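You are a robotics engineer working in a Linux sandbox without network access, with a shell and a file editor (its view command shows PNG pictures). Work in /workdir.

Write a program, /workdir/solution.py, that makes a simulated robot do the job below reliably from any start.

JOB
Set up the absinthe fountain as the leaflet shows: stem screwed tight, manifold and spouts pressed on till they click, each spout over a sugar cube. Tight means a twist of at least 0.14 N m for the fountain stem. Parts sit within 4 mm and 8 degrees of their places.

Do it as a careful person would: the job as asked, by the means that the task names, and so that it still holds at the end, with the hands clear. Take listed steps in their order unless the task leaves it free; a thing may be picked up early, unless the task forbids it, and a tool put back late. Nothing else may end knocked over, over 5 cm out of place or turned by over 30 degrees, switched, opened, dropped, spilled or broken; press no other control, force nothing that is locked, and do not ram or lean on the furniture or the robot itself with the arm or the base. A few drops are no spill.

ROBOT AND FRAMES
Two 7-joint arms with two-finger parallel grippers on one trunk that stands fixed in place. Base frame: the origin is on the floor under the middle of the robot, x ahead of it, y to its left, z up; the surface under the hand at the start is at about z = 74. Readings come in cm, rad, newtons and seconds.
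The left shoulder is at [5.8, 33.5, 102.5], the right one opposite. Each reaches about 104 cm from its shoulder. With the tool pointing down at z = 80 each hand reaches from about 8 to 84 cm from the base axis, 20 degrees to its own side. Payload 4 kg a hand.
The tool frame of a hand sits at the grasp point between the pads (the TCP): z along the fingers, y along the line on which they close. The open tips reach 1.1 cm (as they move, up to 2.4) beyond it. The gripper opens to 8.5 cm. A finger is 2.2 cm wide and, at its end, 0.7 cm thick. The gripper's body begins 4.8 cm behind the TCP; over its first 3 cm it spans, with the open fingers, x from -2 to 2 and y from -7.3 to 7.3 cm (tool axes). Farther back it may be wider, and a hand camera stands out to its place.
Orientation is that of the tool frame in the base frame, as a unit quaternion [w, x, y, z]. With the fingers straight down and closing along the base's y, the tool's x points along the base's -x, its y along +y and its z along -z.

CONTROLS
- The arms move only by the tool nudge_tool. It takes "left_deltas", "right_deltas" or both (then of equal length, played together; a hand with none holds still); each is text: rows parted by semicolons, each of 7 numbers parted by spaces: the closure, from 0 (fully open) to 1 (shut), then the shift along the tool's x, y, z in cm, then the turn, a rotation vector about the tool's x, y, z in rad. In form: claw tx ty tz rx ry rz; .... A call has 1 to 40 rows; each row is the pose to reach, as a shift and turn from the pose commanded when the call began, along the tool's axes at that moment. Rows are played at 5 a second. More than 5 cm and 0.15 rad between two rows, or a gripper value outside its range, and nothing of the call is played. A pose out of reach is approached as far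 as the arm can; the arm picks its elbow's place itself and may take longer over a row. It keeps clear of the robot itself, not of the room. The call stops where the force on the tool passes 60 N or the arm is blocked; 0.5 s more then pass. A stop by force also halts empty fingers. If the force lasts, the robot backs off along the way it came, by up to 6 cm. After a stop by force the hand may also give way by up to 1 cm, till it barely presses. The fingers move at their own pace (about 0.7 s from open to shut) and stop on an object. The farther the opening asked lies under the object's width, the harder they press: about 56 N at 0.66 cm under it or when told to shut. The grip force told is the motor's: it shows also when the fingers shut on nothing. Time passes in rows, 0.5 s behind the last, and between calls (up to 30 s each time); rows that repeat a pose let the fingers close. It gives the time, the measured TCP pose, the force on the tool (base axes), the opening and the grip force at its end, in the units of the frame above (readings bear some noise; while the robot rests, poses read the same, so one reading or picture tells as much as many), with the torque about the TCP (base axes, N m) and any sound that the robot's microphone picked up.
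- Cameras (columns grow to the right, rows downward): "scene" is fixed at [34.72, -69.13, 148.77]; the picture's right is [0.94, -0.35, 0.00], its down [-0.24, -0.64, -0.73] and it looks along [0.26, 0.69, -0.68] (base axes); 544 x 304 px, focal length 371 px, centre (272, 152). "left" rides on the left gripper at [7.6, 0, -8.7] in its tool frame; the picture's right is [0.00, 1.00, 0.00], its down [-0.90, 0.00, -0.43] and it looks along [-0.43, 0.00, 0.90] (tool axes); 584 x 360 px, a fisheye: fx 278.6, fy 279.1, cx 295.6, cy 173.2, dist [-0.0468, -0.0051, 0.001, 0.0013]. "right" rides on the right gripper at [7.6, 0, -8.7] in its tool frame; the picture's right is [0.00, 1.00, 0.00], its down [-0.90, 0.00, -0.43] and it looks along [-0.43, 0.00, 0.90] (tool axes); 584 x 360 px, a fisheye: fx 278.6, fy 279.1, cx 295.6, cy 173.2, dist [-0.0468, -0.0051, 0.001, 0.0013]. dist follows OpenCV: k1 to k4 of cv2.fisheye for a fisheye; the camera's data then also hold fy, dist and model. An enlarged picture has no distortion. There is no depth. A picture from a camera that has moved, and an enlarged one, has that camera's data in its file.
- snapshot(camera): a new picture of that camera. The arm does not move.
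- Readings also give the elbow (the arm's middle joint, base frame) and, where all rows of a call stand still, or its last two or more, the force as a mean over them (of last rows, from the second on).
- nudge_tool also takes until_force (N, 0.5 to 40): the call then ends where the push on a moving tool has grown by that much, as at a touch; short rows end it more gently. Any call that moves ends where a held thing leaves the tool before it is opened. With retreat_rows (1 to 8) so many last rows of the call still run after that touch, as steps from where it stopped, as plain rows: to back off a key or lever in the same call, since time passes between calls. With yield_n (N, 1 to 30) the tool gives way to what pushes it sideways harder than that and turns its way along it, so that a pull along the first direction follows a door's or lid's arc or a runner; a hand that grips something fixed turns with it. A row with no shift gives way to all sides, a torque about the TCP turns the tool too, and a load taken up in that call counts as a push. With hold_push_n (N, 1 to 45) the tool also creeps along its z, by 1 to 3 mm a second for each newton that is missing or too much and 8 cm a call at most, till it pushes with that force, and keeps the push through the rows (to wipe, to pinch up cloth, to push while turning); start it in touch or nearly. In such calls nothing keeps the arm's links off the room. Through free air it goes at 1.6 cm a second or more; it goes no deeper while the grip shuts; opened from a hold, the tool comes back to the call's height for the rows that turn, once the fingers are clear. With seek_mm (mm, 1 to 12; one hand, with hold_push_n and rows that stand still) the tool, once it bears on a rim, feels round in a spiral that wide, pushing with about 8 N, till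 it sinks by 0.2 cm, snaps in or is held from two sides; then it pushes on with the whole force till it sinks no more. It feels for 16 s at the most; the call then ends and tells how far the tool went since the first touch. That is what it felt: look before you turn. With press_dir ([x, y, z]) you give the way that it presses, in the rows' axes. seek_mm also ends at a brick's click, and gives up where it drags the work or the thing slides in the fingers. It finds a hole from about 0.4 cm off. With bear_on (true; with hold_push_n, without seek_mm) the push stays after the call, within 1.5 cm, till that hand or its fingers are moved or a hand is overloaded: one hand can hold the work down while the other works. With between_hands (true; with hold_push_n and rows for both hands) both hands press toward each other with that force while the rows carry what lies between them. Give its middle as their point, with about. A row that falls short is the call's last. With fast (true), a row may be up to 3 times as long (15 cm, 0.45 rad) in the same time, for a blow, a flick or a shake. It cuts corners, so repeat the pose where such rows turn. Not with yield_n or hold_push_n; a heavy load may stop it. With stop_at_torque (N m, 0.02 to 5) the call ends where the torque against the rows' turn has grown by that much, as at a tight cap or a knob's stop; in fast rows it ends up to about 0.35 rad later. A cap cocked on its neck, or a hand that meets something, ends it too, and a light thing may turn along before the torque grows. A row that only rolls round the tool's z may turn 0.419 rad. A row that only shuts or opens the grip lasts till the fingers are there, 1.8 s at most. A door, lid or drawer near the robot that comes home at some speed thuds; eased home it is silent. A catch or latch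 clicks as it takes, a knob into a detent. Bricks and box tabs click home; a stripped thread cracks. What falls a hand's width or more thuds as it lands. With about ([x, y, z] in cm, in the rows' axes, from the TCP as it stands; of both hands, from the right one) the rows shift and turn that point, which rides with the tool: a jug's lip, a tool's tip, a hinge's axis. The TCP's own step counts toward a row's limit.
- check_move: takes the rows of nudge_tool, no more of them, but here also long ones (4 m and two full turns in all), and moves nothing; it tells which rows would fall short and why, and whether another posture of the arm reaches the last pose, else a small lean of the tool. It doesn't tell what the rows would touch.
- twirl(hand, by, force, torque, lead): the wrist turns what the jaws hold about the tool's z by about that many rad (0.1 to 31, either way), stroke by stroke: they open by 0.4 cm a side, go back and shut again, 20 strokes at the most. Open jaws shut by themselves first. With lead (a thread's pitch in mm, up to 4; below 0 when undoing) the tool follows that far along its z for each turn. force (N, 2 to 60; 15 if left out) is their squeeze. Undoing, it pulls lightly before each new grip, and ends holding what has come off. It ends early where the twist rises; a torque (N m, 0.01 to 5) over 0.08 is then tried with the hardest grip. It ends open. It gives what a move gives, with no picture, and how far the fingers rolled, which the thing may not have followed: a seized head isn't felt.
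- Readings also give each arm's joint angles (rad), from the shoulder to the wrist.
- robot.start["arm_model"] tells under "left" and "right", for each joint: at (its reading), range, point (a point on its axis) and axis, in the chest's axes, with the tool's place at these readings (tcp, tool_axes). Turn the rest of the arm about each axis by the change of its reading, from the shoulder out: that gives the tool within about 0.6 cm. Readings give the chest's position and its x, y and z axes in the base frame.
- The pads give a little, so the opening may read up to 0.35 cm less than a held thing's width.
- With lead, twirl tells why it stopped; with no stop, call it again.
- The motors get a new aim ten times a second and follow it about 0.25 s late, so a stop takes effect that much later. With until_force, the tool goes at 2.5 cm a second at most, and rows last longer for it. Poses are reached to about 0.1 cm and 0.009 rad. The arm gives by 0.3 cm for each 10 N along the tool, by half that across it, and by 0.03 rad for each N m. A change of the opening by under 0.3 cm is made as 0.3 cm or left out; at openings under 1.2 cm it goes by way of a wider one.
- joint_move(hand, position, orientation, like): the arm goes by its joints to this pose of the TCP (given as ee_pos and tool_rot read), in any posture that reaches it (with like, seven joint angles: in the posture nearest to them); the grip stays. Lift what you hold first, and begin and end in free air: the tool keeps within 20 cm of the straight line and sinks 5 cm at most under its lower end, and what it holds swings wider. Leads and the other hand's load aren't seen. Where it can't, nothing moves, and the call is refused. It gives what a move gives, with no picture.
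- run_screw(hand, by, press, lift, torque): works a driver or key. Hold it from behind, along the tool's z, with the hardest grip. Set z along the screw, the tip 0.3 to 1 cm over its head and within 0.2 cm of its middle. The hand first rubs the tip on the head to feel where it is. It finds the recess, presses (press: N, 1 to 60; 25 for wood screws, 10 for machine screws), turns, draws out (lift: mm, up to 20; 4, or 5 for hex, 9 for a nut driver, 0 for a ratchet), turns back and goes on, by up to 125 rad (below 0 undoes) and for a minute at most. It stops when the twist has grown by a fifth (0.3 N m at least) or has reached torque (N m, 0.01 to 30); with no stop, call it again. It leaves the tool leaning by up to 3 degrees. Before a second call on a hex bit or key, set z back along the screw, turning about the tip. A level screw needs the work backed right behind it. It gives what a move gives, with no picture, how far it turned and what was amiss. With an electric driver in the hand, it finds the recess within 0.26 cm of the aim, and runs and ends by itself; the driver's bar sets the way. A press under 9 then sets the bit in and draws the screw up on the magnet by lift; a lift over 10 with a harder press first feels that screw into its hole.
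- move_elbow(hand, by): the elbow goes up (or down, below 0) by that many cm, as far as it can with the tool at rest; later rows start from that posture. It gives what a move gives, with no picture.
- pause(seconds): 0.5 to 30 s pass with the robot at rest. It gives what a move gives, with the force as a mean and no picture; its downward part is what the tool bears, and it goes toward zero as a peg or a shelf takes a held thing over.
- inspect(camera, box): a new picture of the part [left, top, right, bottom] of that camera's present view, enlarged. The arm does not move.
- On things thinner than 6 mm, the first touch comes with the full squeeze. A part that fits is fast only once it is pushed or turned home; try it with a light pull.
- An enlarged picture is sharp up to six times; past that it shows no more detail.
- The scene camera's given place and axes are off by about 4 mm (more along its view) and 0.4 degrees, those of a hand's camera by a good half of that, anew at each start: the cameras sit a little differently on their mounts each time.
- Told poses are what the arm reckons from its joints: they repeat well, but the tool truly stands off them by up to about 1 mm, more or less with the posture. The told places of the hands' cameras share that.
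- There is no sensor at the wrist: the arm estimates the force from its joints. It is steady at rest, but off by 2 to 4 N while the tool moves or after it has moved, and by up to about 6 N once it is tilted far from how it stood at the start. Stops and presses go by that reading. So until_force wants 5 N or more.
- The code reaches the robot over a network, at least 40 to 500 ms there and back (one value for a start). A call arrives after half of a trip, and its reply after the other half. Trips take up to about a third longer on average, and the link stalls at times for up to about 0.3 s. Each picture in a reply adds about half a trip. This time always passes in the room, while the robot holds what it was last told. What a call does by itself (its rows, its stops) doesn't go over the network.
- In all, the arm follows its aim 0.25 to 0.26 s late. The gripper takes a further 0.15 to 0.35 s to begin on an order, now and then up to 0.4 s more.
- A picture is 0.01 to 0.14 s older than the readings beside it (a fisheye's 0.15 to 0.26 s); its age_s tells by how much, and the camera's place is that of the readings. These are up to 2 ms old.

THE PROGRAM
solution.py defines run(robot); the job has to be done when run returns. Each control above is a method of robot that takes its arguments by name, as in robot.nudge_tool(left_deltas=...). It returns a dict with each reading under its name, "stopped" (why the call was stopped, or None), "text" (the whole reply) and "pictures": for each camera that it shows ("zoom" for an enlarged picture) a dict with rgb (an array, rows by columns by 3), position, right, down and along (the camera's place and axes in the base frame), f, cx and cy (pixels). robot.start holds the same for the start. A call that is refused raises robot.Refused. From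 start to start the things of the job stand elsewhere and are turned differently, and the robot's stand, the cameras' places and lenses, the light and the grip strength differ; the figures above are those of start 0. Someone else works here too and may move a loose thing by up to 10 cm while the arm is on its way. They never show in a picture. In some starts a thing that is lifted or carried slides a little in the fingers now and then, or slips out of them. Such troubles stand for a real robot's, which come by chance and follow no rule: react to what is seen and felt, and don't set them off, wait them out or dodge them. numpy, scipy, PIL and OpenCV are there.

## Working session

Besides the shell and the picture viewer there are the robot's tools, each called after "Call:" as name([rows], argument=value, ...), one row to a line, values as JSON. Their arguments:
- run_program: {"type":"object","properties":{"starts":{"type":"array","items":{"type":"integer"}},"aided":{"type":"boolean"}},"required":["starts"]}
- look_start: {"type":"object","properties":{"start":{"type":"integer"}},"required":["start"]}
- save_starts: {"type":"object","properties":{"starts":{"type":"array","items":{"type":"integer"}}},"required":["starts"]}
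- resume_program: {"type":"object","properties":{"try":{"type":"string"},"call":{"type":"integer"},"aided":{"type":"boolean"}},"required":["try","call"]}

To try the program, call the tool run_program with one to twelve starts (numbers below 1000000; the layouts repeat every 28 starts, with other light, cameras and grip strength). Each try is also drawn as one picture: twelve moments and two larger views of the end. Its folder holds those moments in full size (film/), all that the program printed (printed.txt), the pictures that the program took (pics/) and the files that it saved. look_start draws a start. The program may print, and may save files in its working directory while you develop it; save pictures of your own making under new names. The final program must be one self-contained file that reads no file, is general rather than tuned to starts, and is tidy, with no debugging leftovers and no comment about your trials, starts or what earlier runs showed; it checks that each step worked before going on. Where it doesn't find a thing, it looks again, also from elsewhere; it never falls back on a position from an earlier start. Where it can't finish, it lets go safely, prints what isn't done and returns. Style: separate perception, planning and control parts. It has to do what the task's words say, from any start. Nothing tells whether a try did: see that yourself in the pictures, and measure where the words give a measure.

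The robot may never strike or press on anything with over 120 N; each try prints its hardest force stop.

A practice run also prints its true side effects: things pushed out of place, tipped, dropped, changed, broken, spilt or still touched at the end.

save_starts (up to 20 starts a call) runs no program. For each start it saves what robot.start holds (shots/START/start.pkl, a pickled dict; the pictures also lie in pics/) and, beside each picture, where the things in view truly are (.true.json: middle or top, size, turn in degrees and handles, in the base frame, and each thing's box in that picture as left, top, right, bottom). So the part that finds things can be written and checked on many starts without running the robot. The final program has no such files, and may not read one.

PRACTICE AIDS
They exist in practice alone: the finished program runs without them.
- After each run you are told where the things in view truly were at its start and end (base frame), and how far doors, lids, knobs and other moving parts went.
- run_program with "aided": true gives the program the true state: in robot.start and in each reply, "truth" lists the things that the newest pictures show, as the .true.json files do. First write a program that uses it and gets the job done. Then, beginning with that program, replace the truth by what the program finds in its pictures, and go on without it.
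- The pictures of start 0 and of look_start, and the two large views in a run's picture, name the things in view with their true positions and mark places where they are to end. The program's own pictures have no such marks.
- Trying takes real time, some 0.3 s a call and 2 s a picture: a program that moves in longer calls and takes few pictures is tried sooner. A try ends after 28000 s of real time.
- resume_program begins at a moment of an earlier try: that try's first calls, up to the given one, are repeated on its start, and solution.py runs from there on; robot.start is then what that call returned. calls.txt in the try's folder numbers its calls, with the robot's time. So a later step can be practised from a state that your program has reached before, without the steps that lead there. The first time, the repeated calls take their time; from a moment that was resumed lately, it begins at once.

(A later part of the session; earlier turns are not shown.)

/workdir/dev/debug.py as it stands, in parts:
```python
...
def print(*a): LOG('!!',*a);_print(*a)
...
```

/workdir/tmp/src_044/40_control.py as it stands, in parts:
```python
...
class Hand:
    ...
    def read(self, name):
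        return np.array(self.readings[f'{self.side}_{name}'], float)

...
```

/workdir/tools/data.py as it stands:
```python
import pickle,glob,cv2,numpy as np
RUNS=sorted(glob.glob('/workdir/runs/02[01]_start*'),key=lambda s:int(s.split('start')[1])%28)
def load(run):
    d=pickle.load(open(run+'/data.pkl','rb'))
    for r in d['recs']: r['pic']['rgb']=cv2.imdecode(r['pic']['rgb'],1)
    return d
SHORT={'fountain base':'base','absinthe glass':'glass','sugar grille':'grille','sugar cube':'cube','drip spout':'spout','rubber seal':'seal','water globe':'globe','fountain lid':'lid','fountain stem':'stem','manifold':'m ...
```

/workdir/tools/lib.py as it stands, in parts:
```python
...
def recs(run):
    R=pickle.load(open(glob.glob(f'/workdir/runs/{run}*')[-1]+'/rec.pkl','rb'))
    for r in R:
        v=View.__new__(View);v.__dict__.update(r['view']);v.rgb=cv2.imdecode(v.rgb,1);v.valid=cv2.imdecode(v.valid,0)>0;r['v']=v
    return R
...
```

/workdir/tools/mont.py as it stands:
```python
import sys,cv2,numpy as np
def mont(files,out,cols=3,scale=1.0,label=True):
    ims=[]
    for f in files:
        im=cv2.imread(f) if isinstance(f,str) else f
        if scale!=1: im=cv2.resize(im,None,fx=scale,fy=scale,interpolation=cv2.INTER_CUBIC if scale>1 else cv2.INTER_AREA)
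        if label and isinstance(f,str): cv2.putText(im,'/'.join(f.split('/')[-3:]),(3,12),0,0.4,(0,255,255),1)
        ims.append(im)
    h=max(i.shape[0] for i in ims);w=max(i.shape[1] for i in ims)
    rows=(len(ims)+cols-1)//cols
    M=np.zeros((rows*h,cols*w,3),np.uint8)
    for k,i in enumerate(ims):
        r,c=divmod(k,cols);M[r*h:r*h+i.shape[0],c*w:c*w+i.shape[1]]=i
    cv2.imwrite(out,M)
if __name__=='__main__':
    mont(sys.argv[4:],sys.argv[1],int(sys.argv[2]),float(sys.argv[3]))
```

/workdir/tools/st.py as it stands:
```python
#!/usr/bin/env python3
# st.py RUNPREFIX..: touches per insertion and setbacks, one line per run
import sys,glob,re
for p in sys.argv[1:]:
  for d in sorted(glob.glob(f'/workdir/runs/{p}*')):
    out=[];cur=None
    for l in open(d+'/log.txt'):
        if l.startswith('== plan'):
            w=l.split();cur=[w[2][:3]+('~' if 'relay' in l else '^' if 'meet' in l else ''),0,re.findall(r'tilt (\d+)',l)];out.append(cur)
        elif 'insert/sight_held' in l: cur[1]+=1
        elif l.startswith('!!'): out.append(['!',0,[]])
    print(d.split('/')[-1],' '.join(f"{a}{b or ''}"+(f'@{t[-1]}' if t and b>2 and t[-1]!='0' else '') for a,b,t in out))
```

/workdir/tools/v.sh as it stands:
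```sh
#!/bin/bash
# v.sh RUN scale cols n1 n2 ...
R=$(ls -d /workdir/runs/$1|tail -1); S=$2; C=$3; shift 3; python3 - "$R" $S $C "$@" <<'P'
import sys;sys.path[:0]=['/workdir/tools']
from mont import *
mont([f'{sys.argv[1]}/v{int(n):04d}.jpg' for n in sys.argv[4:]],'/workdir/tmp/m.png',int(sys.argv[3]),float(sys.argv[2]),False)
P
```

```bash
cd /workdir; python3 tools/st.py 045; grep -n -B3 -A3 -i "passed 60\|force on the tool\|Setback: joint" runs/045_start113/log.txt | cut -c1-260 | head -50; grep "sight_fitted spout" runs/045_start113/log.txt | tail -2 | cut -c1-260;  grep "sight_fitted lid" runs/045_start118/log.txt | cut -c1-260; grep -B3 "Setback" runs/045_start117/log.txt runs/045_start120/log.txt -h| cut -c1-220
```

```text
045_start113 ste^1 gla1 gla1 gri1 gri1 cub1 cub1 man1 spo^1 spo^1 sea15 glo ! glo ! glo1 lid1
045_start115 ste^2 gla1 gla1 gri1 gri1 cub1 cub1 man1 spo^1 spo^1 sea2 glo1 lid1
045_start117 ste^1 gla1 gla1 gri1 gri1 cub1 cub1 man4@15 spo^1 spo~ spo^1 sea6@30 glo ! glo1 lid1
045_start118 ste^1 gla1 gla1 gri1 gri1 cub1 cub1 man1 spo^1 spo^2 sea2 glo1 lid1
045_start120 ste^1 gla1 gla1 gri1 gri1 cub1 ! cub1 cub1 man1 spo^1 spo^1 sea2 glo1 lid1
045_start121 ste^1 gla1 gla1 gri1 gri1 cub1 cub1 man1 spo^1 spo^ ! spo^1 sea7 glo1 lid1
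045_start122 ste^1 gla1 gla1 gri1 gri1 cub1 cub1 man1 spo~ spo^3 spo^1 sea1 glo1 lid1
045_start123 ste^1 gla1 gla1 gri1 gri1 cub1 cub1 man1 spo^1 spo^2 sea4 glo1 lid1
151-#172    insert/sight_held grille s=0.70 (was 0.68 0.70/0.72/0.71) moved 0.01 -0.01 -0.00 0.0deg c=52.13 16.54 90.16 tilt=0.3 yaw=163.8 | TRUE d=-0.07 0.04 -0.04 tilt=0 yaw=84.0 z=[89.4, 91.1]
152-#173 481.7 l nudge until_force=9 p=52.14 16.48 87.31 F=1.1 -1.0 -0.8 g=5.6/42.6 
153-#174 484.5 l nudge until_force=6 p=52.16 16.47 86.01 F=-0.5 0.0 3.4 g=5.6/41.7 
154:#175 485.4 l nudge  p=52.23 16.47 86.05 F=0.3 -0.4 0.3 g=7.8/0.1 stops so far: 1, the hardest at 60 N | stopped in row 1 (left hand): the force on the tool passed its limit at 60 N (the readings are from after the stop); the commanded pose is now the measu
155-#176 487.0 l nudge  p=52.22 16.46 94.09 F=1.2 -0.1 -0.7 g=7.69/0.1 stops so far: 1, the hardest at 60 N
156-#177    genexpr/sight_fitted grille s=0.70 (was 0.49 0.70/0.70/0.70/0.70) moved 0.03 0.04 0.00 0.0deg c=52.14 16.56 84.15 tilt=0.0 yaw=103.8 | TRUE d=0.04 0.06 0.05 tilt=0 yaw=88.0 z=[83.3, 85.0]
157-== plan grille 56.0 36.0 74.8 L0.0 w5.72 tilt 0 > L0.6 w5.72 tilt 0 final 56.8 -2.5 83.3
--
496-#508 l joint_move TROUBLE joint_move was refused: it found no way there; nothing moved
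497-#509 1055.4 l joint  p=43.85 -41.55 90.58 F=-2.4 1.9 -1.2 g=5.6/24.6 stops so far: 1, the hardest at 60 N
498-#510 l joint_move TROUBLE joint_move was refused: it found no way there; nothing moved
499:!! Setback: joint_move was refused: it found no way there; nothing moved.
500-#511 1056.3 r nudge  p=33.02 -45.99 105.99 F=-1.2 -1.8 1.4 g=8.53/0.0 stops so far: 1, the hardest at 60 N
501-#512 1059.1 l joint  p=60.40 -20.11 89.88 F=-2.4 0.3 -2.6 g=5.6/25.1 stops so far: 1, the hardest at 60 N
502-#513 1061.2 l joint  p=48.95 -16.06 87.77 F=-0.3 -1.1 -2.4 g=5.6/25.2 stops so far: 1, the hardest at 60 N
#573    genexpr/sight_fitted spout s=0.64 (was 0.53 0.64/0.65/0.65/0.67) moved -0.02 -0.05 0.00 0.6deg c=52.81 13.32 89.99 tilt=0.0 yaw=104.4 | TRUE d=0.01 0.12 -0.01 tilt=0 yaw=104.0 z=[88.1, 92.0]
#576    genexpr/sight_fitted spout s=0.58 (was 0.45 0.58/0.58/0.54/0.58) moved 0.02 -0.22 0.00 0.2deg c=55.96 0.42 89.99 tilt=0.0 yaw=-76.4 | TRUE d=0.06 -0.18 -0.01 tilt=0 yaw=-76.0 z=[88.1, 92.0]
#469    genexpr/sight_fitted lid s=0.77 (was 0.53 0.77/0.79/0.79/0.79) moved -0.02 0.05 0.00 0.0deg c=48.85 14.22 102.90 tilt=0.0 yaw=2.3 | TRUE d=-0.15 -0.18 -0.00 tilt=0 yaw=-62.0 z=[100.8, 104.9]
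#503 1042.5 r joint  p=74.44 -10.13 103.40 F=2.1 1.6 -2.6 g=5.59/22.1 
#504 1044.0 r joint  p=65.34 11.01 108.21 F=2.7 1.6 -1.4 g=5.59/22.2 
#505    sight_support/sight seal s=0.31 (was 0.26) moved -0.01 0.04 0.00 0.0deg c=70.59 15.01 90.90 tilt=0.0 yaw=82.2 | TRUE d=-0.11 0.01 -0.00 tilt=0 yaw=-114.0 z=[89.4, 92.4]
!! Setback: the seal is not where it was.
--
#220 572.8 r joint  p=51.93 14.22 93.78 F=-1.3 0.7 0.2 g=2.4/0.1 
#221    genexpr/sight_fitted grille s=0.72 (was 0.45) moved 0.14 -0.37 0.00 0.0deg c=53.37 15.11 84.15 tilt=0.0 yaw=14.9 | TRUE d=0.07 -0.29 0.05 tilt=0 yaw=-146.0 z=[83.3, 85.0]
#221    genexpr/sight_fitted cube s=0.71 (was 0.31) moved 0.18 -0.22 0.00 0.4deg c=53.55 14.89 84.85 tilt=0.0 yaw=14.5 | TRUE d=0.05 -0.31 0.05 tilt=0 yaw=-75.0 z=[84.0, 85.6]
!! Setback: the cube does not sit as it should.
```

```bash
cd /workdir; ls runs/045_start118/film; python3 - <<'EOF'
import cv2,numpy as np
a=[cv2.imread(f'/workdir/runs/045_start{s}/film.png')[600:] for s in (113,118)]
cv2.imwrite('/workdir/tmp/m.png',np.vstack(a))
EOF
```

```text
00_0s.png
01_32s.png
02_91s.png
03_126s.png
04_173s.png
05_216s.png
06_335s.png
07_419s.png
08_525s.png
09_684s.png
10_851s.png
11_1029s.png
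```

View /workdir/tmp/m.png

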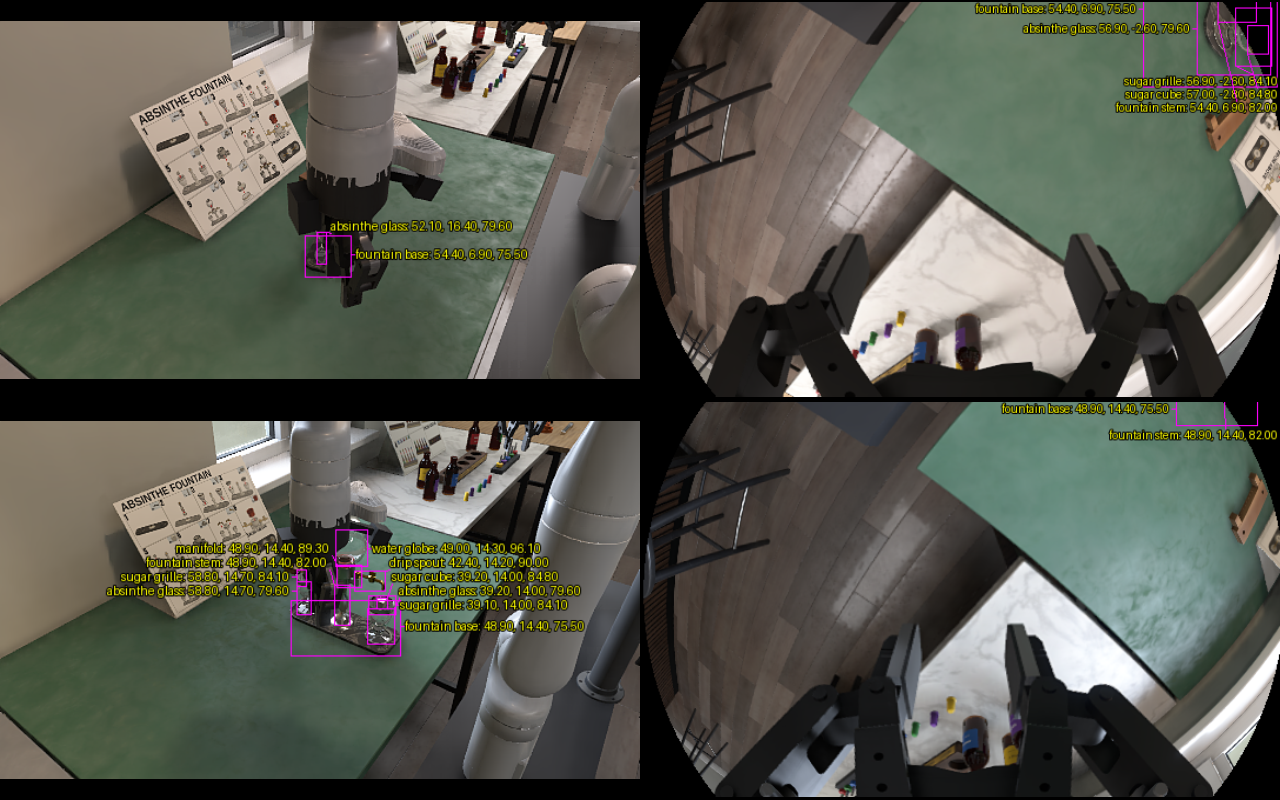

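```bash
cd /workdir; grep -c "stops so far" runs/0[34]*/log.txt | grep -v ":0"; grep "^#175 " runs/045_start113/log.txt | cut -c150-600; sed -n '173,177p' runs/045_start113/calls.txt | cut -c1-260; cat > tmp/t.py <<'EOF'
exec(open('tools/lib.py').read())
for r in recs('045_start113'):
    if r['n'] in(172,177): T=r['v'].tool;print(r['n'],r['kind'],T[:3].round(2).tolist())
EOF
python3 tmp/t.py; tools/v.sh 045_start113 0.6 2 172 177; cp tmp/m.png tmp/m1.png; tools/v.sh 045_start117 0.6 2 505; python3 tools/mont.py tmp/m2.png 2 1 tmp/m1.png tmp/m.png; sed -n '490,497p' runs/045_start113/log.txt | cut -c1-130
```

```text
runs/045_start113/log.txt:299
e tool passed its limit at 60 N (the readings are from after the stop); the commanded pose is now the measured one
173 481.7 s nudge_tool
174 484.5 s nudge_tool
175 485.4 s nudge_tool
176 487.0 s nudge_tool
177 487.2 s inspect
172 grille [[0.96, -0.28, -0.0, 52.13], [-0.28, -0.96, 0.0, 16.49], [-0.0, 0.0, -1.0, 92.03]]
177 grille [[0.96, -0.28, -0.0, 52.22], [-0.28, -0.96, -0.0, 16.46], [-0.0, 0.0, -1.0, 94.09]]
#502    pick/sight_between_fingers globe s=0.72 (was 0.41) moved 0.05 0.18 0.00 1.3deg c=52.62 -43.64 78.60 tilt=51.0 yaw=93.0 | T
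#503 1049.5 l nudge  p=47.81 -43.61 82.42 F=-2.2 0.5 -1.5 g=5.6/24.4 stops so far: 1, the hardest at 60 N
#504    pick/sight_between_fingers globe s=0.78 (was 0.45) moved -0.06 -0.13 0.00 0.7deg c=52.56 -43.77 78.60 tilt=51.0 yaw=92.2 |
#505 1051.4 l nudge  p=47.83 -43.60 88.39 F=-2.2 0.8 -3.3 g=5.6/25.4 stops so far: 1, the hardest at 60 N
#506 l joint_move TROUBLE joint_move was refused: it found no way there; nothing moved
#507 1054.2 l joint  p=45.22 -42.08 89.59 F=-2.7 1.4 -2.1 g=5.6/24.9 stops so far: 1, the hardest at 60 N
#508 l joint_move TROUBLE joint_move was refused: it found no way there; nothing moved
#509 1055.4 l joint  p=43.85 -41.55 90.58 F=-2.4 1.9 -1.2 g=5.6/24.6 stops so far: 1, the hardest at 60 N
```

View /workdir/tmp/m2.png

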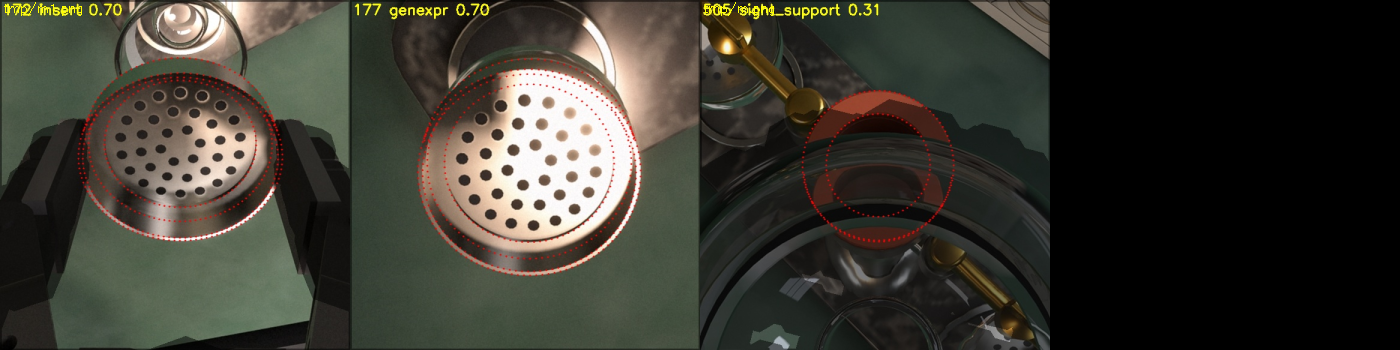

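```bash
cd /workdir; grep -n "plan globe" runs/045_start113/log.txt; awk '/plan globe/{f=1} f' runs/045_start113/log.txt | sed 's/stops so far: 1, the hardest at 60 N//; s/sight_between_fingers/betw/' | cut -c1-200 | head -42
```

```text
462:== plan globe 62.2 -43.3 79.4 R0.8 w5.64 tilt 15 > R0.8 w5.64 tilt 15 final 54.5 6.9 90.6
479:== plan globe 52.7 -43.7 78.5 L2.0 w5.64 tilt 53 > L0.8 w5.64 tilt 15 final 54.5 6.9 90.6
509:== plan globe 40.0 0.0 79.4 L0.0 w5.64 tilt 0 > L0.0 w5.64 tilt 0 final 54.5 6.9 90.6
== plan globe 62.2 -43.3 79.4 R0.8 w5.64 tilt 15 > R0.8 w5.64 tilt 15 final 54.5 6.9 90.6
#474 981.5 r nudge  p=33.01 -46.02 105.99 F=-0.8 -2.3 1.6 g=7.69/0.0 
#475 989.9 l joint  p=32.98 45.99 106.02 F=0.4 -0.3 0.8 g=2.84/0.1 
#476 998.8 r joint  p=59.84 -42.69 93.37 F=-2.1 -1.6 0.9 g=7.69/0.1 
#477    sight_loose/sight globe s=0.68 (was 0.39) moved -0.09 0.04 0.00 0.0deg c=62.10 -43.26 79.50 tilt=0.0 yaw=165.0 | TRUE d=0.00 -0.16 0.00 tilt=0 yaw=165.0 z=[74.0, 85.0]
#478 1000.2 r nudge  p=60.55 -42.83 90.43 F=-1.8 -2.2 0.3 g=7.69/0.1 
#479 1001.8 r nudge until_force=9 p=61.13 -42.99 88.06 F=-0.4 -1.3 1.8 g=7.69/0.0 
#480    pick/betw globe s=0.04 (was 0.02) moved 0.18 0.09 0.00 0.0deg c=62.28 -43.18 79.50 tilt=0.0 yaw=165.0 | TRUE d=9.68 0.62 0.90 tilt=51 yaw=152.0 z=[70.5, 86.8]
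!! Setback: the globe is no longer at the fingers.
#481 1003.9 l nudge  p=33.00 45.98 106.01 F=0.4 -0.9 1.4 g=8.53/0.0 
#482 1005.5 r nudge  p=59.19 -42.46 95.84 F=-0.2 -2.2 -1.0 g=7.69/0.1 
#483 1006.8 r nudge  p=59.21 -42.46 95.85 F=-0.3 -2.1 -0.5 g=8.53/0.1 
#484 1008.9 r joint  p=66.37 -41.24 103.42 F=-1.9 -1.6 0.3 g=8.53/0.1 
#486 1011.0 r joint  p=56.28 -33.15 103.52 F=-1.1 0.5 -0.1 g=8.53/0.1 
#488 1012.9 r joint  p=46.37 -40.86 103.51 F=-1.2 -0.9 0.8 g=8.53/0.1 
#490 1014.8 r joint  p=56.38 -41.02 103.48 F=1.3 -0.6 1.1 g=8.53/0.0 
== found 1 of 1 [('globe', '52.7 -43.7 78.5', 51)]
== plan globe 52.7 -43.7 78.5 L2.0 w5.64 tilt 53 > L0.8 w5.64 tilt 15 final 54.5 6.9 90.6
#492 1021.4 l nudge  p=33.00 45.99 106.02 F=0.3 -0.4 1.6 g=7.64/0.0 
#493 1029.5 r joint  p=33.01 -45.99 106.00 F=-1.2 -1.0 1.3 g=8.53/0.0 
#494 1036.1 l joint  p=65.45 2.96 96.98 F=-1.1 -1.0 -0.7 g=7.64/0.1 
#495 1039.0 l joint  p=51.75 -30.00 86.71 F=-3.1 0.6 -0.2 g=7.64/0.0 
#496 1040.9 l joint  p=41.66 -41.93 87.26 F=-2.3 1.5 -1.3 g=7.64/0.1 
#497    sight_loose/genexpr globe s=0.71 (was 0.42 0.71/0.72/0.71) moved -0.10 -0.06 0.00 1.1deg c=52.47 -43.81 78.60 tilt=51.0 yaw=91.9 | TRUE d=-0.13 -0.01 0.00 tilt=51 yaw=152.0 z=[70.5, 86.8]
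#498 1043.3 l nudge  p=43.92 -42.49 85.44 F=-3.1 1.3 -0.5 g=7.64/0.0 
#499 1045.1 l nudge until_force=9 p=45.83 -43.05 83.97 F=-2.4 0.2 -1.3 g=7.64/0.0 
#500    pick/betw globe s=0.75 (was 0.52) moved 0.10 -0.01 0.00 0.3deg c=52.57 -43.82 78.60 tilt=51.0 yaw=91.6 | TRUE d=-0.03 -0.02 0.00 tilt=51 yaw=152.0 z=[70.5, 86.8]
#501 1047.4 l nudge until_force=9 p=47.85 -43.63 82.42 F=-2.1 0.7 -1.0 g=7.64/0.1 
#502    pick/betw globe s=0.72 (was 0.41) moved 0.05 0.18 0.00 1.3deg c=52.62 -43.64 78.60 tilt=51.0 yaw=93.0 | TRUE d=0.02 0.16 0.00 tilt=51 yaw=152.0 z=[70.5, 86.8]
#503 1049.5 l nudge  p=47.81 -43.61 82.42 F=-2.2 0.5 -1.5 g=5.6/24.4 
#504    pick/betw globe s=0.78 (was 0.45) moved -0.06 -0.13 0.00 0.7deg c=52.56 -43.77 78.60 tilt=51.0 yaw=92.2 | TRUE d=-0.04 0.03 0.00 tilt=51 yaw=152.0 z=[70.4, 86.8]
#505 1051.4 l nudge  p=47.83 -43.60 88.39 F=-2.2 0.8 -3.3 g=5.6/25.4 
#506 l joint_move TROUBLE joint_move was refused: it found no way there; nothing moved
#507 1054.2 l joint  p=45.22 -42.08 89.59 F=-2.7 1.4 -2.1 g=5.6/24.9 
#508 l joint_move TROUBLE joint_move was refused: it found no way there; nothing moved
#509 1055.4 l joint  p=43.85 -41.55 90.58 F=-2.4 1.9 -1.2 g=5.6/24.6 
#510 l joint_move TROUBLE joint_move was refused: it found no way there; nothing moved
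!! Setback: joint_move was refused: it found no way there; nothing moved.
#511 1056.3 r nudge  p=33.02 -45.99 105.99 F=-1.2 -1.8 1.4 g=8.53/0.0 
#512 1059.1 l joint  p=60.40 -20.11 89.88 F=-2.4 0.3 -2.6 g=5.6/25.1 
#513 1061.2 l joint  p=48.95 -16.06 87.77 F=-0.3 -1.1 -2.4 g=5.6/25.2 
#514 1063.9 l joint  p=39.76 0.25 91.59 F=0.4 -1.0 -1.9 g=5.6/24.9 
```

```bash
cd /workdir; sed -n '245,400p' src/20_see.py; tools/build.sh; python3 -m pyflakes solution.py 2>&1 | head; grep -n -i "start\b\|trial\|debug\|run 0" solution.py | cut -c1-140
```

```text
class Overview:
    """Several views laid over each other on level planes, to search a part of the table.

    Unless things may have been `upset`, they are looked for in their usual rest alone.
    """

    CELL, FARTHEST = 0.2, 91

    def __init__(self, views, low, high, upset):
        self.views, self.low, self.upset = views, np.array(low, float), upset
        self.shape = np.round((np.array(high) - low) / self.CELL).astype(int)
        self.sheets = [self.rectify(view) for view in views]
        self.planes = {}

    def rectify(self, view):
        """A view's weighted edges and colours on the table round the point under the camera."""
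        height = view.eye[2] - TABLE
        half = int(1.25 * height / self.CELL)
        y, x = np.meshgrid(*[np.arange(-half, half + 1) * self.CELL] * 2)
        pixels = view.project(view.eye + np.dstack([x, y, 0 * x - height])).astype(np.float32)
        valid = cv2.remap(view.valid.astype(np.uint8), pixels, None, cv2.INTER_NEAREST) > 0
        rgb = cv2.remap(view.rgb, pixels, None, cv2.INTER_LINEAR)
        weight = valid * np.maximum((height ** 2 / (height ** 2 + x * x + y * y)) ** 3 - 0.058, 0)
        sheet = np.dstack([widen(edge_map(rgb, valid, 0.7), 1.1), *colour_maps(rgb), valid])
        return (sheet * (8000 * weight[..., None]).astype(np.float32)).astype(np.int16)

    def plane(self, z):
        """The two layers of edges and those of the colours, in per cent, at a height."""
        height = round(2 * (z - TABLE)) / 2
        if height not in self.planes:
            total = np.zeros((*self.shape, 3 + len(COLOURS)), np.float32)
            for view, sheet in zip(self.views, self.sheets):
                scale = 1 - height / (view.eye[2] - TABLE)
                x, y = (view.eye[:2] - self.low) / self.CELL - scale * (len(sheet) // 2)
                total += cv2.warpAffine(sheet, np.array([[scale, 0, y], [0, scale, x]]), self.shape[::-1].tolist())
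            layers = np.moveaxis(total[..., :-1] / (total[..., -1:] + 160), -1, 0)
            layers[:2] /= np.maximum(np.hypot(*layers[:2]), 1)
            self.planes[height] = np.ascontiguousarray(100 * layers, np.int8)
        return self.planes[height]

    def probes(self, kind, rest):
        """Points of a resting shape as seen from above, with tangent, colour (-1 at an edge) and weight."""
        pose, eye = lifted(rest, TABLE), np.array([0.1, 0, 500])
        points, tangents, weights = kind.edges(pose, eye)
        patches = {colour: spots for colour, spots in kind.patches(pose, eye).items() if len(spots)}
        groups = [(points, tangents, -1, weights, 1 - COLOUR_SHARE * bool(patches), 130)]
        groups += [(spots, 0 * spots, COLOURS.index(colour), np.ones(len(spots)), COLOUR_SHARE / len(patches), 40)
                   for colour, spots in patches.items()]
        rows = []
        for points, tangents, colour, weights, share, most in groups:
            usable = np.flatnonzero((points[:, 2] < TABLE + 12) & (np.abs(tangents[:, 2]) < 0.95))
            pick = np.random.default_rng(0).permutation(usable)[:most]
            rows.append(np.c_[points[pick], tangents[pick], np.full(len(pick), colour),
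                              share * weights[pick] / weights[pick].sum()])
        return np.vstack(rows)

    def support(self, probes, yaw):
        """How well the views agree with probes that are turned by `yaw`, for each cell of their origin."""
        total = np.zeros(self.shape, np.uint16)
        cells = np.round(apply(turn(z=yaw), probes[:, :3])[:, :2] / self.CELL).astype(int)
        for cell, (_, _, z, dx, dy, _, colour, weight) in zip(cells, probes):
            origins, spots = [tuple(map(slice, np.maximum(way, 0), np.maximum(self.shape + np.minimum(way, 0), 0)))
                              for way in (-cell, cell)]
            layers, angle = self.plane(z)[:, *spots], np.pi - 2 * (np.arctan2(dy, dx) + yaw)
            if colour >= 0:
                layers, angle = layers[[2 + int(colour)] * 2], 0
            total[origins] += cv2.addWeighted(layers[0], 500 * weight * np.cos(angle),
                                              layers[1], 500 * weight * np.sin(angle), 0, dtype=cv2.CV_16U)
        return total / np.float32(50000)

    def candidates(self, kind, rest):
        """Likely places for a shape at rest, the best first."""
        period = kind.period if abs(rest[2, 2]) > 0.99 else 2 * np.pi
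        probes = self.probes(kind, rest)
        best, best_yaw = np.zeros(self.shape, np.float32), np.zeros(self.shape)
        for yaw in np.arange(0, period + 1e-6, np.clip(0.5 / kind.radius, 0.05, 0.2)):
            score = self.support(probes, yaw)
            best_yaw[score > best] = yaw
            best = np.maximum(best, score)
        peaks = np.argwhere((best == ndimage.maximum_filter(best, 13)) & (best > 0.1))
        for cell in sorted(peaks, key=lambda cell: -best[tuple(cell)])[:200]:
            pose = shift(*(self.low + cell * self.CELL), TABLE) @ turn(z=best_yaw[tuple(cell)]) @ rest
            yield Thing(kind, pose, upset=self.upset)

    def plausible(self, thing):
        """Whether a thing would lie within reach with bare table round it, or be a leaflet that faces the robot."""
        if thing.kind is LEAFLET:
            return thing.pose[0, 1] > 0.7
        ring = thing.middle[:2] + circle(thing.kind.radius + 1, 0, 0.5)[0][:, :2]
        rows, columns = ((ring - self.low) / self.CELL).astype(int).clip(0, self.shape - 1).T
        bare = self.plane(TABLE)[2 + COLOURS.index('green'), rows, columns].mean()
        return thing.middle[0] < self.FARTHEST and bare > 40

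    def refine(self, thing):
        """Fits a thing to the three views that show it best, and returns its score."""
        shares = np.array([view.shows(thing.surface()[::7]).mean() for view in self.views])
        ranges = np.array([np.linalg.norm(view.eye - thing.middle) for view in self.views])
        best = np.argsort(-shares ** 2 / ranges)[:3]
        poses, scores = zip(*[fit(thing.kind, thing.pose, [self.views[k]], resting_doubt(thing, 0.25)) for k in best])
        thing.pose = poses[np.argmax(scores)]
        weights = ramp(shares[best] / (shares.max() + 1e-6), 0.2, 0.6)
        return weights @ scores / max(weights.sum(), 1.5)

    def options(self, kind, count, known):
        """Things of a kind that may be at places which the `known` things leave free, each with its score."""
        stands = [(thing, BLOCK_TOP, 0) for thing in known if thing.kind is BLOCK and kind is CUBE] + [(None, 0, 0)]
        if self.upset and kind not in (LEAFLET, BASE, BLOCK):
            # The colour of the marble lends false support to whatever is grey or white.
            stands += [(thing, BASE_TOP, 0.22 * (kind.colour in ('grey', 'white')))
                       for thing in known if thing.kind is BASE]
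        rests = kind.rests[:None if self.upset else 1]
        for rank, ((stand, height, discount), rest) in enumerate(itertools.product(stands, rests)):
            free = (thing for thing in self.candidates(kind, lifted(rest, height))
                    if (stand.covers(thing.middle) if stand else self.plausible(thing))
                    and not any(thing.meets(other) for other in known if other is not stand))
            for thing in itertools.islice(free, count):
                yield self.refine(thing) - 0.05 * bool(rank) - discount, thing

    def identify(self, wanted, known, phantoms=()):
        """The things that together explain the views best, at most as many of each kind as are `wanted`.

        One counts for less for each of the `phantoms`, things that were missed, that it resembles.
        """
        spare = 12 if self.upset and len(wanted) < 3 else 2 + len(wanted) // 3
        scored = [(score - 0.12 * sum(map(thing.resembles, phantoms)), thing)
                  for kind, count in wanted.items() for score, thing in self.options(kind, count + spare, known)]
        scored = [(score, thing) for score, thing in scored if score > 0.28]
        if not scored:
            return []
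        scores, things = zip(*scored)
        rules = [([thing.kind is kind for thing in things], count) for kind, count in wanted.items()]
        rules += [([thing in pair for thing in things], 1)
                  for pair in itertools.combinations(things, 2) if Thing.meets(*pair)]
        members, limits = zip(*rules)
        best = optimize.milp(0.2 - np.array(scores), integrality=1, bounds=(0, 1),
                             constraints=(np.array(members, float), 0, limits))
        return [thing for thing, chosen in zip(things, best.x) if chosen > 0.5]


2152 solution.py
python3.13: No module named pyflakes
211:def pipe(start, end, radius, colour):
212:    way = np.subtract(end, start)
214:    return Lathe([(radius, 0), (radius, np.linalg.norm(way))], colour, shift(*start) @ turn(y=slant))
578:    tipped = max((fit(kind, start, views, [0.4, 0.4, 0.4, 0.15, 0.15, doubts[-1][5]], pivot) for start in starts),
914:def grow_route(arm, start, goal, passable):
926:    random, trees = np.random.default_rng(0), ([[start]], [[goal]])
928:        target = random.normal(start + random.random() * (goal - start), [0.4, 0.4, 0, 0.4, 0.7, 0.7, 0.7])
936:def plan_route(arm, start, goal, space, gap, load):
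941:    ends = [(arm.forward(q)[0][:3, 3], room(q)) for q in (start, goal)]
955:        stops = [arm.raised(start + share * (goal - start), height) for share in shares]
956:        route = [start] + [stop for stop in stops if stop is not None] + [goal]
959:    route = grow_route(arm, start, goal, passable)
1301:        self.arm = Kinematics(robot.start['arm_model'][side], robot.start['chest position'])
1450:        free, start = self.force, self.pose
1454:            if self.clicked or push > limit or np.linalg.norm((self.pose - start)[:2, 3]) > leeway:
1474:        lens = Lens(self.robot.start['pictures'][self.side], self.pose @ CAMERA_MOUNT)
1789:        readings = dict(robot.start)
1865:            arm, start, end = plan
1868:            self.place.go(hand, start @ shift(z=-BACK))
1869:            if hand.approach(start):
2056:    # Getting ready, at the start and after a setback
```

```bash
cd /workdir; python3 - <<'EOF'
import ast,re
s=open('solution.py').read();t=ast.parse(s)
names=set()
for n in ast.walk(t):
    if isinstance(n,(ast.FunctionDef,ast.ClassDef)): names.add(n.name)
    if isinstance(n,(ast.Import,ast.ImportFrom)): names|={(a.asname or a.name) for a in n.names}
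for n in t.body:
    if isinstance(n,ast.Assign): names|={x.id for g in n.targets for x in ast.walk(g) if isinstance(x,ast.Name)}
print('unused:',[n for n in names if len(re.findall(r'\b'+n+r'\b',s))<2])
print('truth' in s, 'open(' in s)
EOF
md5sum solution.py; cp solution.py tmp/final_v1.py; cp -r src tmp/src_046
```

```text
unused: []
False False
6d06b463c0bfb6ac8ba388805628f403  solution.py
```

Call:
run_program(starts=[14,15,16,17,18,19,20,21])

```text
start 14: the program ran to its end; ended at 1052 s after 490 calls; force stops 0; side effects: none; picture: runs/046_start14/film.png
truly, at the start (base frame, cm): fountain base middle [45.1, 2.5, 75.5], turned -180.0 degrees; absinthe glass middle [49.2, 27.1, 78.4], turned 79.0 degrees; sugar grille middle [60.8, 58.9, 74.8], turned -124.0 degrees; absinthe glass middle [64.2, 27.6, 78.4], turned -166.0 degrees; sugar grille middle [71.8, 41.8, 74.8], turned -97.0 degrees; sugar cube middle [70.0, -6.2, 76.8], turned -73.0 degrees; drip spout middle [65.5, 9.2, 74.7], turned -144.0 degrees; drip spout middle [49.8, -20.4, 74.7], turned -179.0 degrees; rubber seal middle [56.9, -11.2, 75.5], turned 115.0 degrees; water globe middle [77.6, -25.0, 79.5], turned -164.0 degrees; fountain lid middle [44.5, -10.4, 76.0], turned -15.0 degrees; fountain stem middle [50.1, 15.6, 75.6], turned 150.0 degrees; manifold middle [53.7, -36.4, 76.5], turned 12.0 degrees; spout block middle [68.5, -4.5, 75.0], turned -80.0 degrees
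truly, at the end (base frame, cm): fountain base middle [45.1, 2.5, 75.5], turned -180.0 degrees; absinthe glass middle [54.9, 2.5, 79.6], turned 49.0 degrees; sugar grille middle [35.3, 2.5, 84.1], turned 161.0 degrees; sugar cube middle [55.0, 2.4, 84.8], turned -180.0 degrees; absinthe glass middle [35.2, 2.5, 79.6], turned 150.0 degrees; sugar grille middle [54.9, 2.5, 84.1], turned -140.0 degrees; sugar cube middle [35.2, 2.6, 84.8], turned 0.0 degrees; drip spout middle [51.6, 2.5, 90.0], turned 0.0 degrees; drip spout middle [38.6, 2.4, 90.0], turned -179.0 degrees; rubber seal middle [45.2, 2.5, 90.9], turned 114.0 degrees; water globe middle [45.1, 2.5, 96.1], turned -119.0 degrees; fountain lid middle [45.2, 2.6, 102.9], turned -14.0 degrees; fountain stem middle [45.1, 2.5, 82.0], turned 111.0 degrees; manifold middle [45.1, 2.5, 89.3], turned 0.0 degrees; violet bottle middle [59.0, -67.5, 81.0], turned -60.0 degrees

start 15: the program ran to its end; ended at 1113 s after 532 calls; force stops 0; side effects: none; picture: runs/046_start15/film.png
truly, at the start (base frame, cm): fountain base middle [70.5, 18.0, 75.5], turned -87.0 degrees; absinthe glass middle [77.1, 41.7, 78.4], turned 101.0 degrees; sugar grille middle [37.7, 11.1, 74.8], turned -81.0 degrees; sugar cube middle [64.5, -23.1, 76.8], turned -102.0 degrees; absinthe glass middle [51.5, 46.4, 78.4], turned 174.0 degrees; sugar grille middle [53.0, 22.3, 74.8], turned -178.0 degrees; sugar cube middle [64.2, -26.8, 76.8], turned -88.0 degrees; drip spout middle [47.5, 1.6, 74.7], turned -61.0 degrees; drip spout middle [84.0, -27.1, 74.7], turned -48.0 degrees; rubber seal middle [47.7, -25.4, 75.5], turned 59.0 degrees; water globe middle [52.6, -50.7, 79.5], turned 147.0 degrees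; fountain lid middle [65.9, -5.4, 76.0], turned 1.0 degrees; fountain stem middle [59.4, 9.8, 75.6], turned 152.0 degrees; manifold middle [68.8, -44.2, 76.5], turned 2.0 degrees; spout block middle [63.2, -24.9, 75.0], turned -95.0 degrees; fountain leaflet middle [87.9, 0.0, 87.3], turned -90.0 degrees
truly, at the end (base frame, cm): fountain base middle [70.5, 18.0, 75.5], turned -87.0 degrees; absinthe glass middle [69.9, 27.7, 79.6], turned 90.0 degrees; sugar grille middle [71.1, 8.2, 84.1], turned -63.0 degrees; sugar cube middle [70.0, 27.7, 84.8], turned -87.0 degrees; absinthe glass middle [71.1, 8.2, 79.6], turned 131.0 degrees; sugar grille middle [70.0, 27.7, 84.1], turned -176.0 degrees; sugar cube middle [71.1, 8.3, 84.8], turned -87.0 degrees; drip spout middle [70.1, 24.5, 90.0], turned 93.0 degrees; drip spout middle [70.9, 11.6, 90.0], turned -87.0 degrees; rubber seal middle [70.5, 18.0, 90.9], turned 99.0 degrees; water globe middle [70.6, 18.0, 96.1], turned -119.0 degrees; fountain lid middle [70.5, 17.9, 102.9], turned 19.0 degrees; fountain stem middle [70.5, 18.0, 82.0], turned -65.0 degrees; manifold middle [70.5, 18.0, 89.3], turned 94.0 degrees
Setback: the glass is no longer at the fingers.

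start 16: the program ran to its end; ended at 1198 s after 546 calls; force stops 0; side effects: none; picture: runs/046_start16/film.png
truly, at the start (base frame, cm): fountain base middle [50.6, 11.2, 75.5], turned -179.0 degrees; absinthe glass middle [72.7, 41.3, 78.4], turned 167.0 degrees; sugar grille middle [51.5, 24.5, 74.8], turned -131.0 degrees; sugar cube middle [75.8, -8.4, 76.8], turned -108.0 degrees; absinthe glass middle [55.5, 35.7, 78.4], turned 152.0 degrees; sugar grille middle [56.5, 56.1, 74.8], turned -139.0 degrees; sugar cube middle [75.1, -12.1, 76.8], turned -94.0 degrees; drip spout middle [62.0, -6.1, 74.7], turned -14.0 degrees; drip spout middle [34.3, -17.6, 74.7], turned -172.0 degrees; rubber seal middle [53.8, -11.9, 75.5], turned -176.0 degrees; water globe middle [67.9, -28.7, 79.5], turned 6.0 degrees; fountain lid middle [58.5, -40.5, 76.0], turned 68.0 degrees; fountain stem middle [74.3, 25.0, 75.6], turned -108.0 degrees; manifold middle [51.2, -5.2, 76.5], turned -1.0 degrees; spout block middle [74.2, -10.0, 75.0], turned -101.0 degrees
truly, at the end (base frame, cm): fountain base middle [50.6, 11.2, 75.5], turned -179.0 degrees; absinthe glass middle [40.7, 11.0, 79.6], turned 139.0 degrees; sugar grille middle [60.5, 11.4, 84.1], turned -146.0 degrees; sugar cube middle [60.5, 11.2, 84.8], turned -90.0 degrees; absinthe glass middle [60.5, 11.4, 79.6], turned 123.0 degrees; sugar grille middle [40.7, 11.1, 84.1], turned 162.0 degrees; sugar cube middle [40.9, 11.2, 84.8], turned 1.0 degrees; drip spout middle [57.1, 11.3, 90.0], turned 1.0 degrees; drip spout middle [44.1, 11.1, 90.0], turned -179.0 degrees; rubber seal middle [50.6, 11.2, 90.9], turned -161.0 degrees; water globe middle [50.6, 11.2, 96.1], turned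 54.0 degrees; fountain lid middle [50.6, 11.2, 102.9], turned 129.0 degrees; fountain stem middle [50.6, 11.2, 82.0], turned 109.0 degrees; manifold middle [50.6, 11.2, 89.3], turned 1.0 degrees
Setback: the glass is no longer at the fingers.
Setback: the cube does not sit as it should.
Setback: the globe slipped out of the right hand.

start 17: the program ran to its end; ended at 1210 s after 481 calls; force stops 0; side effects: none; picture: runs/046_start17/film.png
truly, at the start (base frame, cm): fountain base middle [44.1, 10.9, 75.5], turned 97.0 degrees; absinthe glass middle [72.6, 24.5, 78.4], turned -48.0 degrees; sugar grille middle [63.2, 2.3, 74.8], turned 70.0 degrees; sugar cube middle [69.8, -9.9, 76.8], turned -105.0 degrees; absinthe glass middle [49.8, 41.7, 78.4], turned 175.0 degrees; sugar grille middle [67.3, 15.5, 74.8], turned 92.0 degrees; sugar cube middle [69.2, -13.7, 76.8], turned -91.0 degrees; drip spout middle [45.1, -18.8, 74.7], turned 68.0 degrees; drip spout middle [71.8, -41.1, 74.7], turned 19.0 degrees; rubber seal middle [63.1, -36.0, 75.5], turned 171.0 degrees; water globe middle [56.3, -17.6, 79.5], turned 173.0 degrees; fountain lid middle [59.1, 11.7, 76.0], turned 174.0 degrees; fountain stem middle [57.6, 34.5, 75.6], turned -93.0 degrees; manifold middle [45.4, -33.4, 76.5], turned -159.0 degrees; spout block middle [68.3, -11.7, 75.0], turned -98.0 degrees
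truly, at the end (base frame, cm): fountain base middle [44.1, 10.9, 75.5], turned 96.0 degrees; absinthe glass middle [45.3, 1.1, 79.6], turned -87.0 degrees; sugar grille middle [45.2, 1.1, 84.1], turned 62.0 degrees; sugar cube middle [42.9, 20.8, 84.8], turned -83.0 degrees; absinthe glass middle [42.9, 20.6, 79.6], turned 138.0 degrees; sugar grille middle [43.0, 20.7, 84.1], turned 83.0 degrees; sugar cube middle [45.3, 1.3, 84.8], turned -83.0 degrees; drip spout middle [43.4, 17.4, 90.0], turned 96.0 degrees; drip spout middle [44.8, 4.5, 90.0], turned -84.0 degrees; rubber seal middle [44.1, 11.0, 90.9], turned -139.0 degrees; water globe middle [44.2, 10.9, 96.1], turned -151.0 degrees; fountain lid middle [44.2, 10.9, 102.9], turned 166.0 degrees; fountain stem middle [44.1, 10.9, 82.0], turned 111.0 degrees; manifold middle [44.1, 10.9, 89.3], turned -83.0 degrees

start 18: the program ran to its end; ended at 1120 s after 516 calls; force stops 0; side effects: none; picture: runs/046_start18/film.png
truly, at the start (base frame, cm): fountain base middle [45.4, 18.3, 75.5], turned 14.0 degrees; absinthe glass middle [72.7, 53.1, 78.4], turned 104.0 degrees; sugar grille middle [44.2, 36.1, 74.8], turned -35.0 degrees; sugar cube middle [69.7, -2.8, 76.8], turned -111.0 degrees; absinthe glass middle [67.7, 43.9, 78.4], turned -34.0 degrees; sugar grille middle [65.9, 66.6, 74.8], turned 170.0 degrees; sugar cube middle [68.7, -6.5, 76.8], turned -97.0 degrees; drip spout middle [68.1, 19.3, 74.7], turned 174.0 degrees; drip spout middle [55.3, -1.1, 74.7], turned -80.0 degrees; rubber seal middle [71.3, -24.6, 75.5], turned -25.0 degrees; water globe middle [37.6, 2.0, 79.5], turned -151.0 degrees; fountain lid middle [34.9, -21.7, 76.0], turned -22.0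 degrees; fountain stem middle [55.0, 57.3, 75.6], turned 108.0 degrees; manifold middle [83.8, -8.3, 76.5], turned 105.0 degrees; spout block middle [68.0, -4.3, 75.0], turned -104.0 degrees
truly, at the end (base frame, cm): fountain base middle [45.4, 18.3, 75.5], turned 14.0 degrees; absinthe glass middle [35.8, 16.0, 79.6], turned 54.0 degrees; sugar grille middle [55.0, 20.5, 84.1], turned -51.0 degrees; sugar cube middle [55.1, 20.5, 84.8], turned -76.0 degrees; absinthe glass middle [55.0, 20.6, 79.6], turned -70.0 degrees; sugar grille middle [35.9, 16.0, 84.1], turned 105.0 degrees; sugar cube middle [35.9, 15.9, 84.8], turned -76.0 degrees; drip spout middle [39.1, 16.7, 90.0], turned -166.0 degrees; drip spout middle [51.7, 19.8, 90.0], turned 14.0 degrees; rubber seal middle [45.5, 18.3, 90.9], turned -3.0 degrees; water globe middle [45.5, 18.2, 96.1], turned -123.0 degrees; fountain lid middle [45.5, 18.2, 102.9], turned 22.0 degrees; fountain stem middle [45.4, 18.3, 82.0], turned 142.0 degrees; manifold middle [45.4, 18.3, 89.3], turned -166.0 degrees; violet bottle middle [59.0, -62.5, 81.0], turned -60.0 degrees; orgeat bottle middle [55.5, -72.0, 81.0], turned -80.0 degrees
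Setback: the grille slipped out of the left hand.

start 19: the program ran to its end; ended at 1218 s after 561 calls; force stops 0; side effects: none; picture: runs/046_start19/film.png
truly, at the start (base frame, cm): fountain base middle [50.5, 10.2, 75.5], turned -8.0 degrees; absinthe glass middle [53.7, 33.5, 78.4], turned 30.0 degrees; sugar grille middle [44.0, 47.1, 74.8], turned 85.0 degrees; sugar cube middle [63.6, -7.6, 76.8], turned -63.0 degrees; absinthe glass middle [68.4, 47.3, 78.4], turned 43.0 degrees; sugar grille middle [68.3, 33.0, 74.8], turned 30.0 degrees; sugar cube middle [65.7, -10.7, 76.8], turned -49.0 degrees; drip spout middle [71.5, 4.7, 74.7], turned -131.0 degrees; drip spout middle [64.9, -24.3, 74.7], turned 98.0 degrees; rubber seal middle [46.3, -31.6, 75.5], turned -143.0 degrees; water globe middle [68.3, -35.6, 79.5], turned 3.0 degrees; fountain lid middle [48.7, -15.2, 76.0], turned 2.0 degrees; fountain stem middle [38.5, 28.4, 75.6], turned -75.0 degrees; manifold middle [43.1, -3.5, 76.5], turned 8.0 degrees; spout block middle [63.7, -9.8, 75.0], turned -56.0 degrees
truly, at the end (base frame, cm): fountain base middle [50.5, 10.2, 75.5], turned -8.0 degrees; absinthe glass middle [40.7, 11.6, 79.6], turned -8.0 degrees; sugar grille middle [60.2, 8.7, 84.1], turned 49.0 degrees; sugar cube middle [40.7, 11.7, 84.8], turned 82.0 degrees; absinthe glass middle [60.3, 8.7, 79.6], turned 3.0 degrees; sugar grille middle [40.7, 11.6, 84.1], turned -8.0 degrees; sugar cube middle [60.3, 8.8, 84.8], turned -98.0 degrees; drip spout middle [44.1, 11.1, 90.0], turned 172.0 degrees; drip spout middle [56.9, 9.3, 90.0], turned -8.0 degrees; rubber seal middle [50.5, 10.2, 90.9], turned -88.0 degrees; water globe middle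 [50.6, 10.2, 96.1], turned 40.0 degrees; fountain lid middle [50.6, 10.2, 102.9], turned 24.0 degrees; fountain stem middle [50.5, 10.2, 82.0], turned -82.0 degrees; manifold middle [50.5, 10.2, 89.3], turned -8.0 degrees
Setback: the spout slipped out of the left hand.

start 20: the program ran to its end; ended at 980 s after 473 calls; force stops 0; side effects: none; picture: runs/046_start20/film.png
truly, at the start (base frame, cm): fountain base middle [47.2, 15.9, 75.5], turned 77.0 degrees; absinthe glass middle [31.7, 30.7, 78.4], turned -106.0 degrees; sugar grille middle [60.5, 26.5, 74.8], turned -146.0 degrees; sugar cube middle [66.2, -10.6, 76.8], turned -93.0 degrees; absinthe glass middle [56.0, 35.3, 78.4], turned -175.0 degrees; sugar grille middle [71.1, 52.3, 74.8], turned 73.0 degrees; sugar cube middle [66.4, -14.4, 76.8], turned -79.0 degrees; drip spout middle [33.0, -11.6, 74.7], turned 173.0 degrees; drip spout middle [71.1, 9.7, 74.7], turned 139.0 degrees; rubber seal middle [43.7, -8.9, 75.5], turned 133.0 degrees; water globe middle [73.7, -30.7, 79.5], turned -12.0 degrees; fountain lid middle [42.5, -29.9, 76.0], turned -17.0 degrees; fountain stem middle [61.3, 8.8, 75.6], turned -101.0 degrees; manifold middle [54.5, -9.5, 76.5], turned 38.0 degrees; spout block middle [65.1, -12.6, 75.0], turned -86.0 degrees
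truly, at the end (base frame, cm): fountain base middle [47.2, 16.0, 75.5], turned 74.0 degrees; absinthe glass middle [44.6, 6.5, 79.6], turned -135.0 degrees; sugar grille middle [50.0, 25.4, 84.1], turned -155.0 degrees; sugar cube middle [50.1, 25.5, 84.8], turned -101.0 degrees; absinthe glass middle [49.9, 25.4, 79.6], turned -168.0 degrees; sugar grille middle [44.5, 6.5, 84.1], turned 28.0 degrees; sugar cube middle [44.5, 6.5, 84.8], turned -13.0 degrees; drip spout middle [45.4, 9.7, 90.0], turned -106.0 degrees; drip spout middle [48.9, 22.2, 90.0], turned 74.0 degrees; rubber seal middle [47.2, 15.9, 90.9], turned 162.0 degrees; water globe middle [47.2, 15.9, 96.1], turned 32.0 degrees; fountain lid middle [47.2, 16.0, 102.9], turned 27.0 degrees; fountain stem middle [47.2, 16.0, 82.0], turned -91.0 degrees; manifold middle [47.2, 16.0, 89.3], turned 74.0 degrees; violet bottle middle [59.0, -67.5, 81.0], turned -60.0 degrees

start 21: the program ran to its end; ended at 1379 s after 578 calls; force stops 0; side effects: none; picture: runs/046_start21/film.png
truly, at the start (base frame, cm): fountain base middle [41.4, 10.4, 75.5], turned 179.0 degrees; absinthe glass middle [56.4, 35.2, 78.4], turned -30.0 degrees; sugar grille middle [39.3, 25.7, 74.8], turned -178.0 degrees; sugar cube middle [69.9, -18.8, 76.8], turned -92.0 degrees; absinthe glass middle [62.1, 18.5, 78.4], turned -64.0 degrees; sugar grille middle [70.4, 16.5, 74.8], turned 89.0 degrees; sugar cube middle [70.3, -22.6, 76.8], turned -78.0 degrees; drip spout middle [56.9, -5.8, 74.7], turned 9.0 degrees; drip spout middle [62.5, 7.9, 74.7], turned 7.0 degrees; rubber seal middle [39.8, -21.0, 75.5], turned -152.0 degrees; water globe middle [67.7, -40.7, 79.5], turned -143.0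 degrees; fountain lid middle [58.6, -28.6, 76.0], turned 73.0 degrees; fountain stem middle [66.9, -3.7, 75.6], turned -68.0 degrees; manifold middle [36.5, -6.7, 76.5], turned 147.0 degrees; spout block middle [68.9, -20.8, 75.0], turned -85.0 degrees
truly, at the end (base frame, cm): fountain base middle [41.3, 10.4, 75.5], turned 179.0 degrees; absinthe glass middle [51.2, 10.2, 79.6], turned -61.0 degrees; sugar grille middle [31.6, 10.7, 84.1], turned -180.0 degrees; sugar cube middle [31.6, 10.7, 84.8], turned -1.0 degrees; absinthe glass middle [31.5, 10.7, 79.6], turned -97.0 degrees; sugar grille middle [51.3, 10.2, 84.1], turned 74.0 degrees; sugar cube middle [51.3, 10.0, 84.8], turned -91.0 degrees; drip spout middle [47.8, 10.3, 90.0], turned -2.0 degrees; drip spout middle [34.9, 10.5, 90.0], turned 179.0 degrees; rubber seal middle [41.4, 10.4, 90.9], turned -123.0 degrees; water globe middle [41.4, 10.5, 96.1], turned -102.0 degrees; fountain lid middle [41.4, 10.4, 102.9], turned 116.0 degrees; fountain stem middle [41.3, 10.4, 82.0], turned -85.0 degrees; manifold middle [41.3, 10.4, 89.3], turned 180.0 degrees
Setback: the grille slipped out of the left hand.
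Setback: the spout slipped out of the left hand.
```

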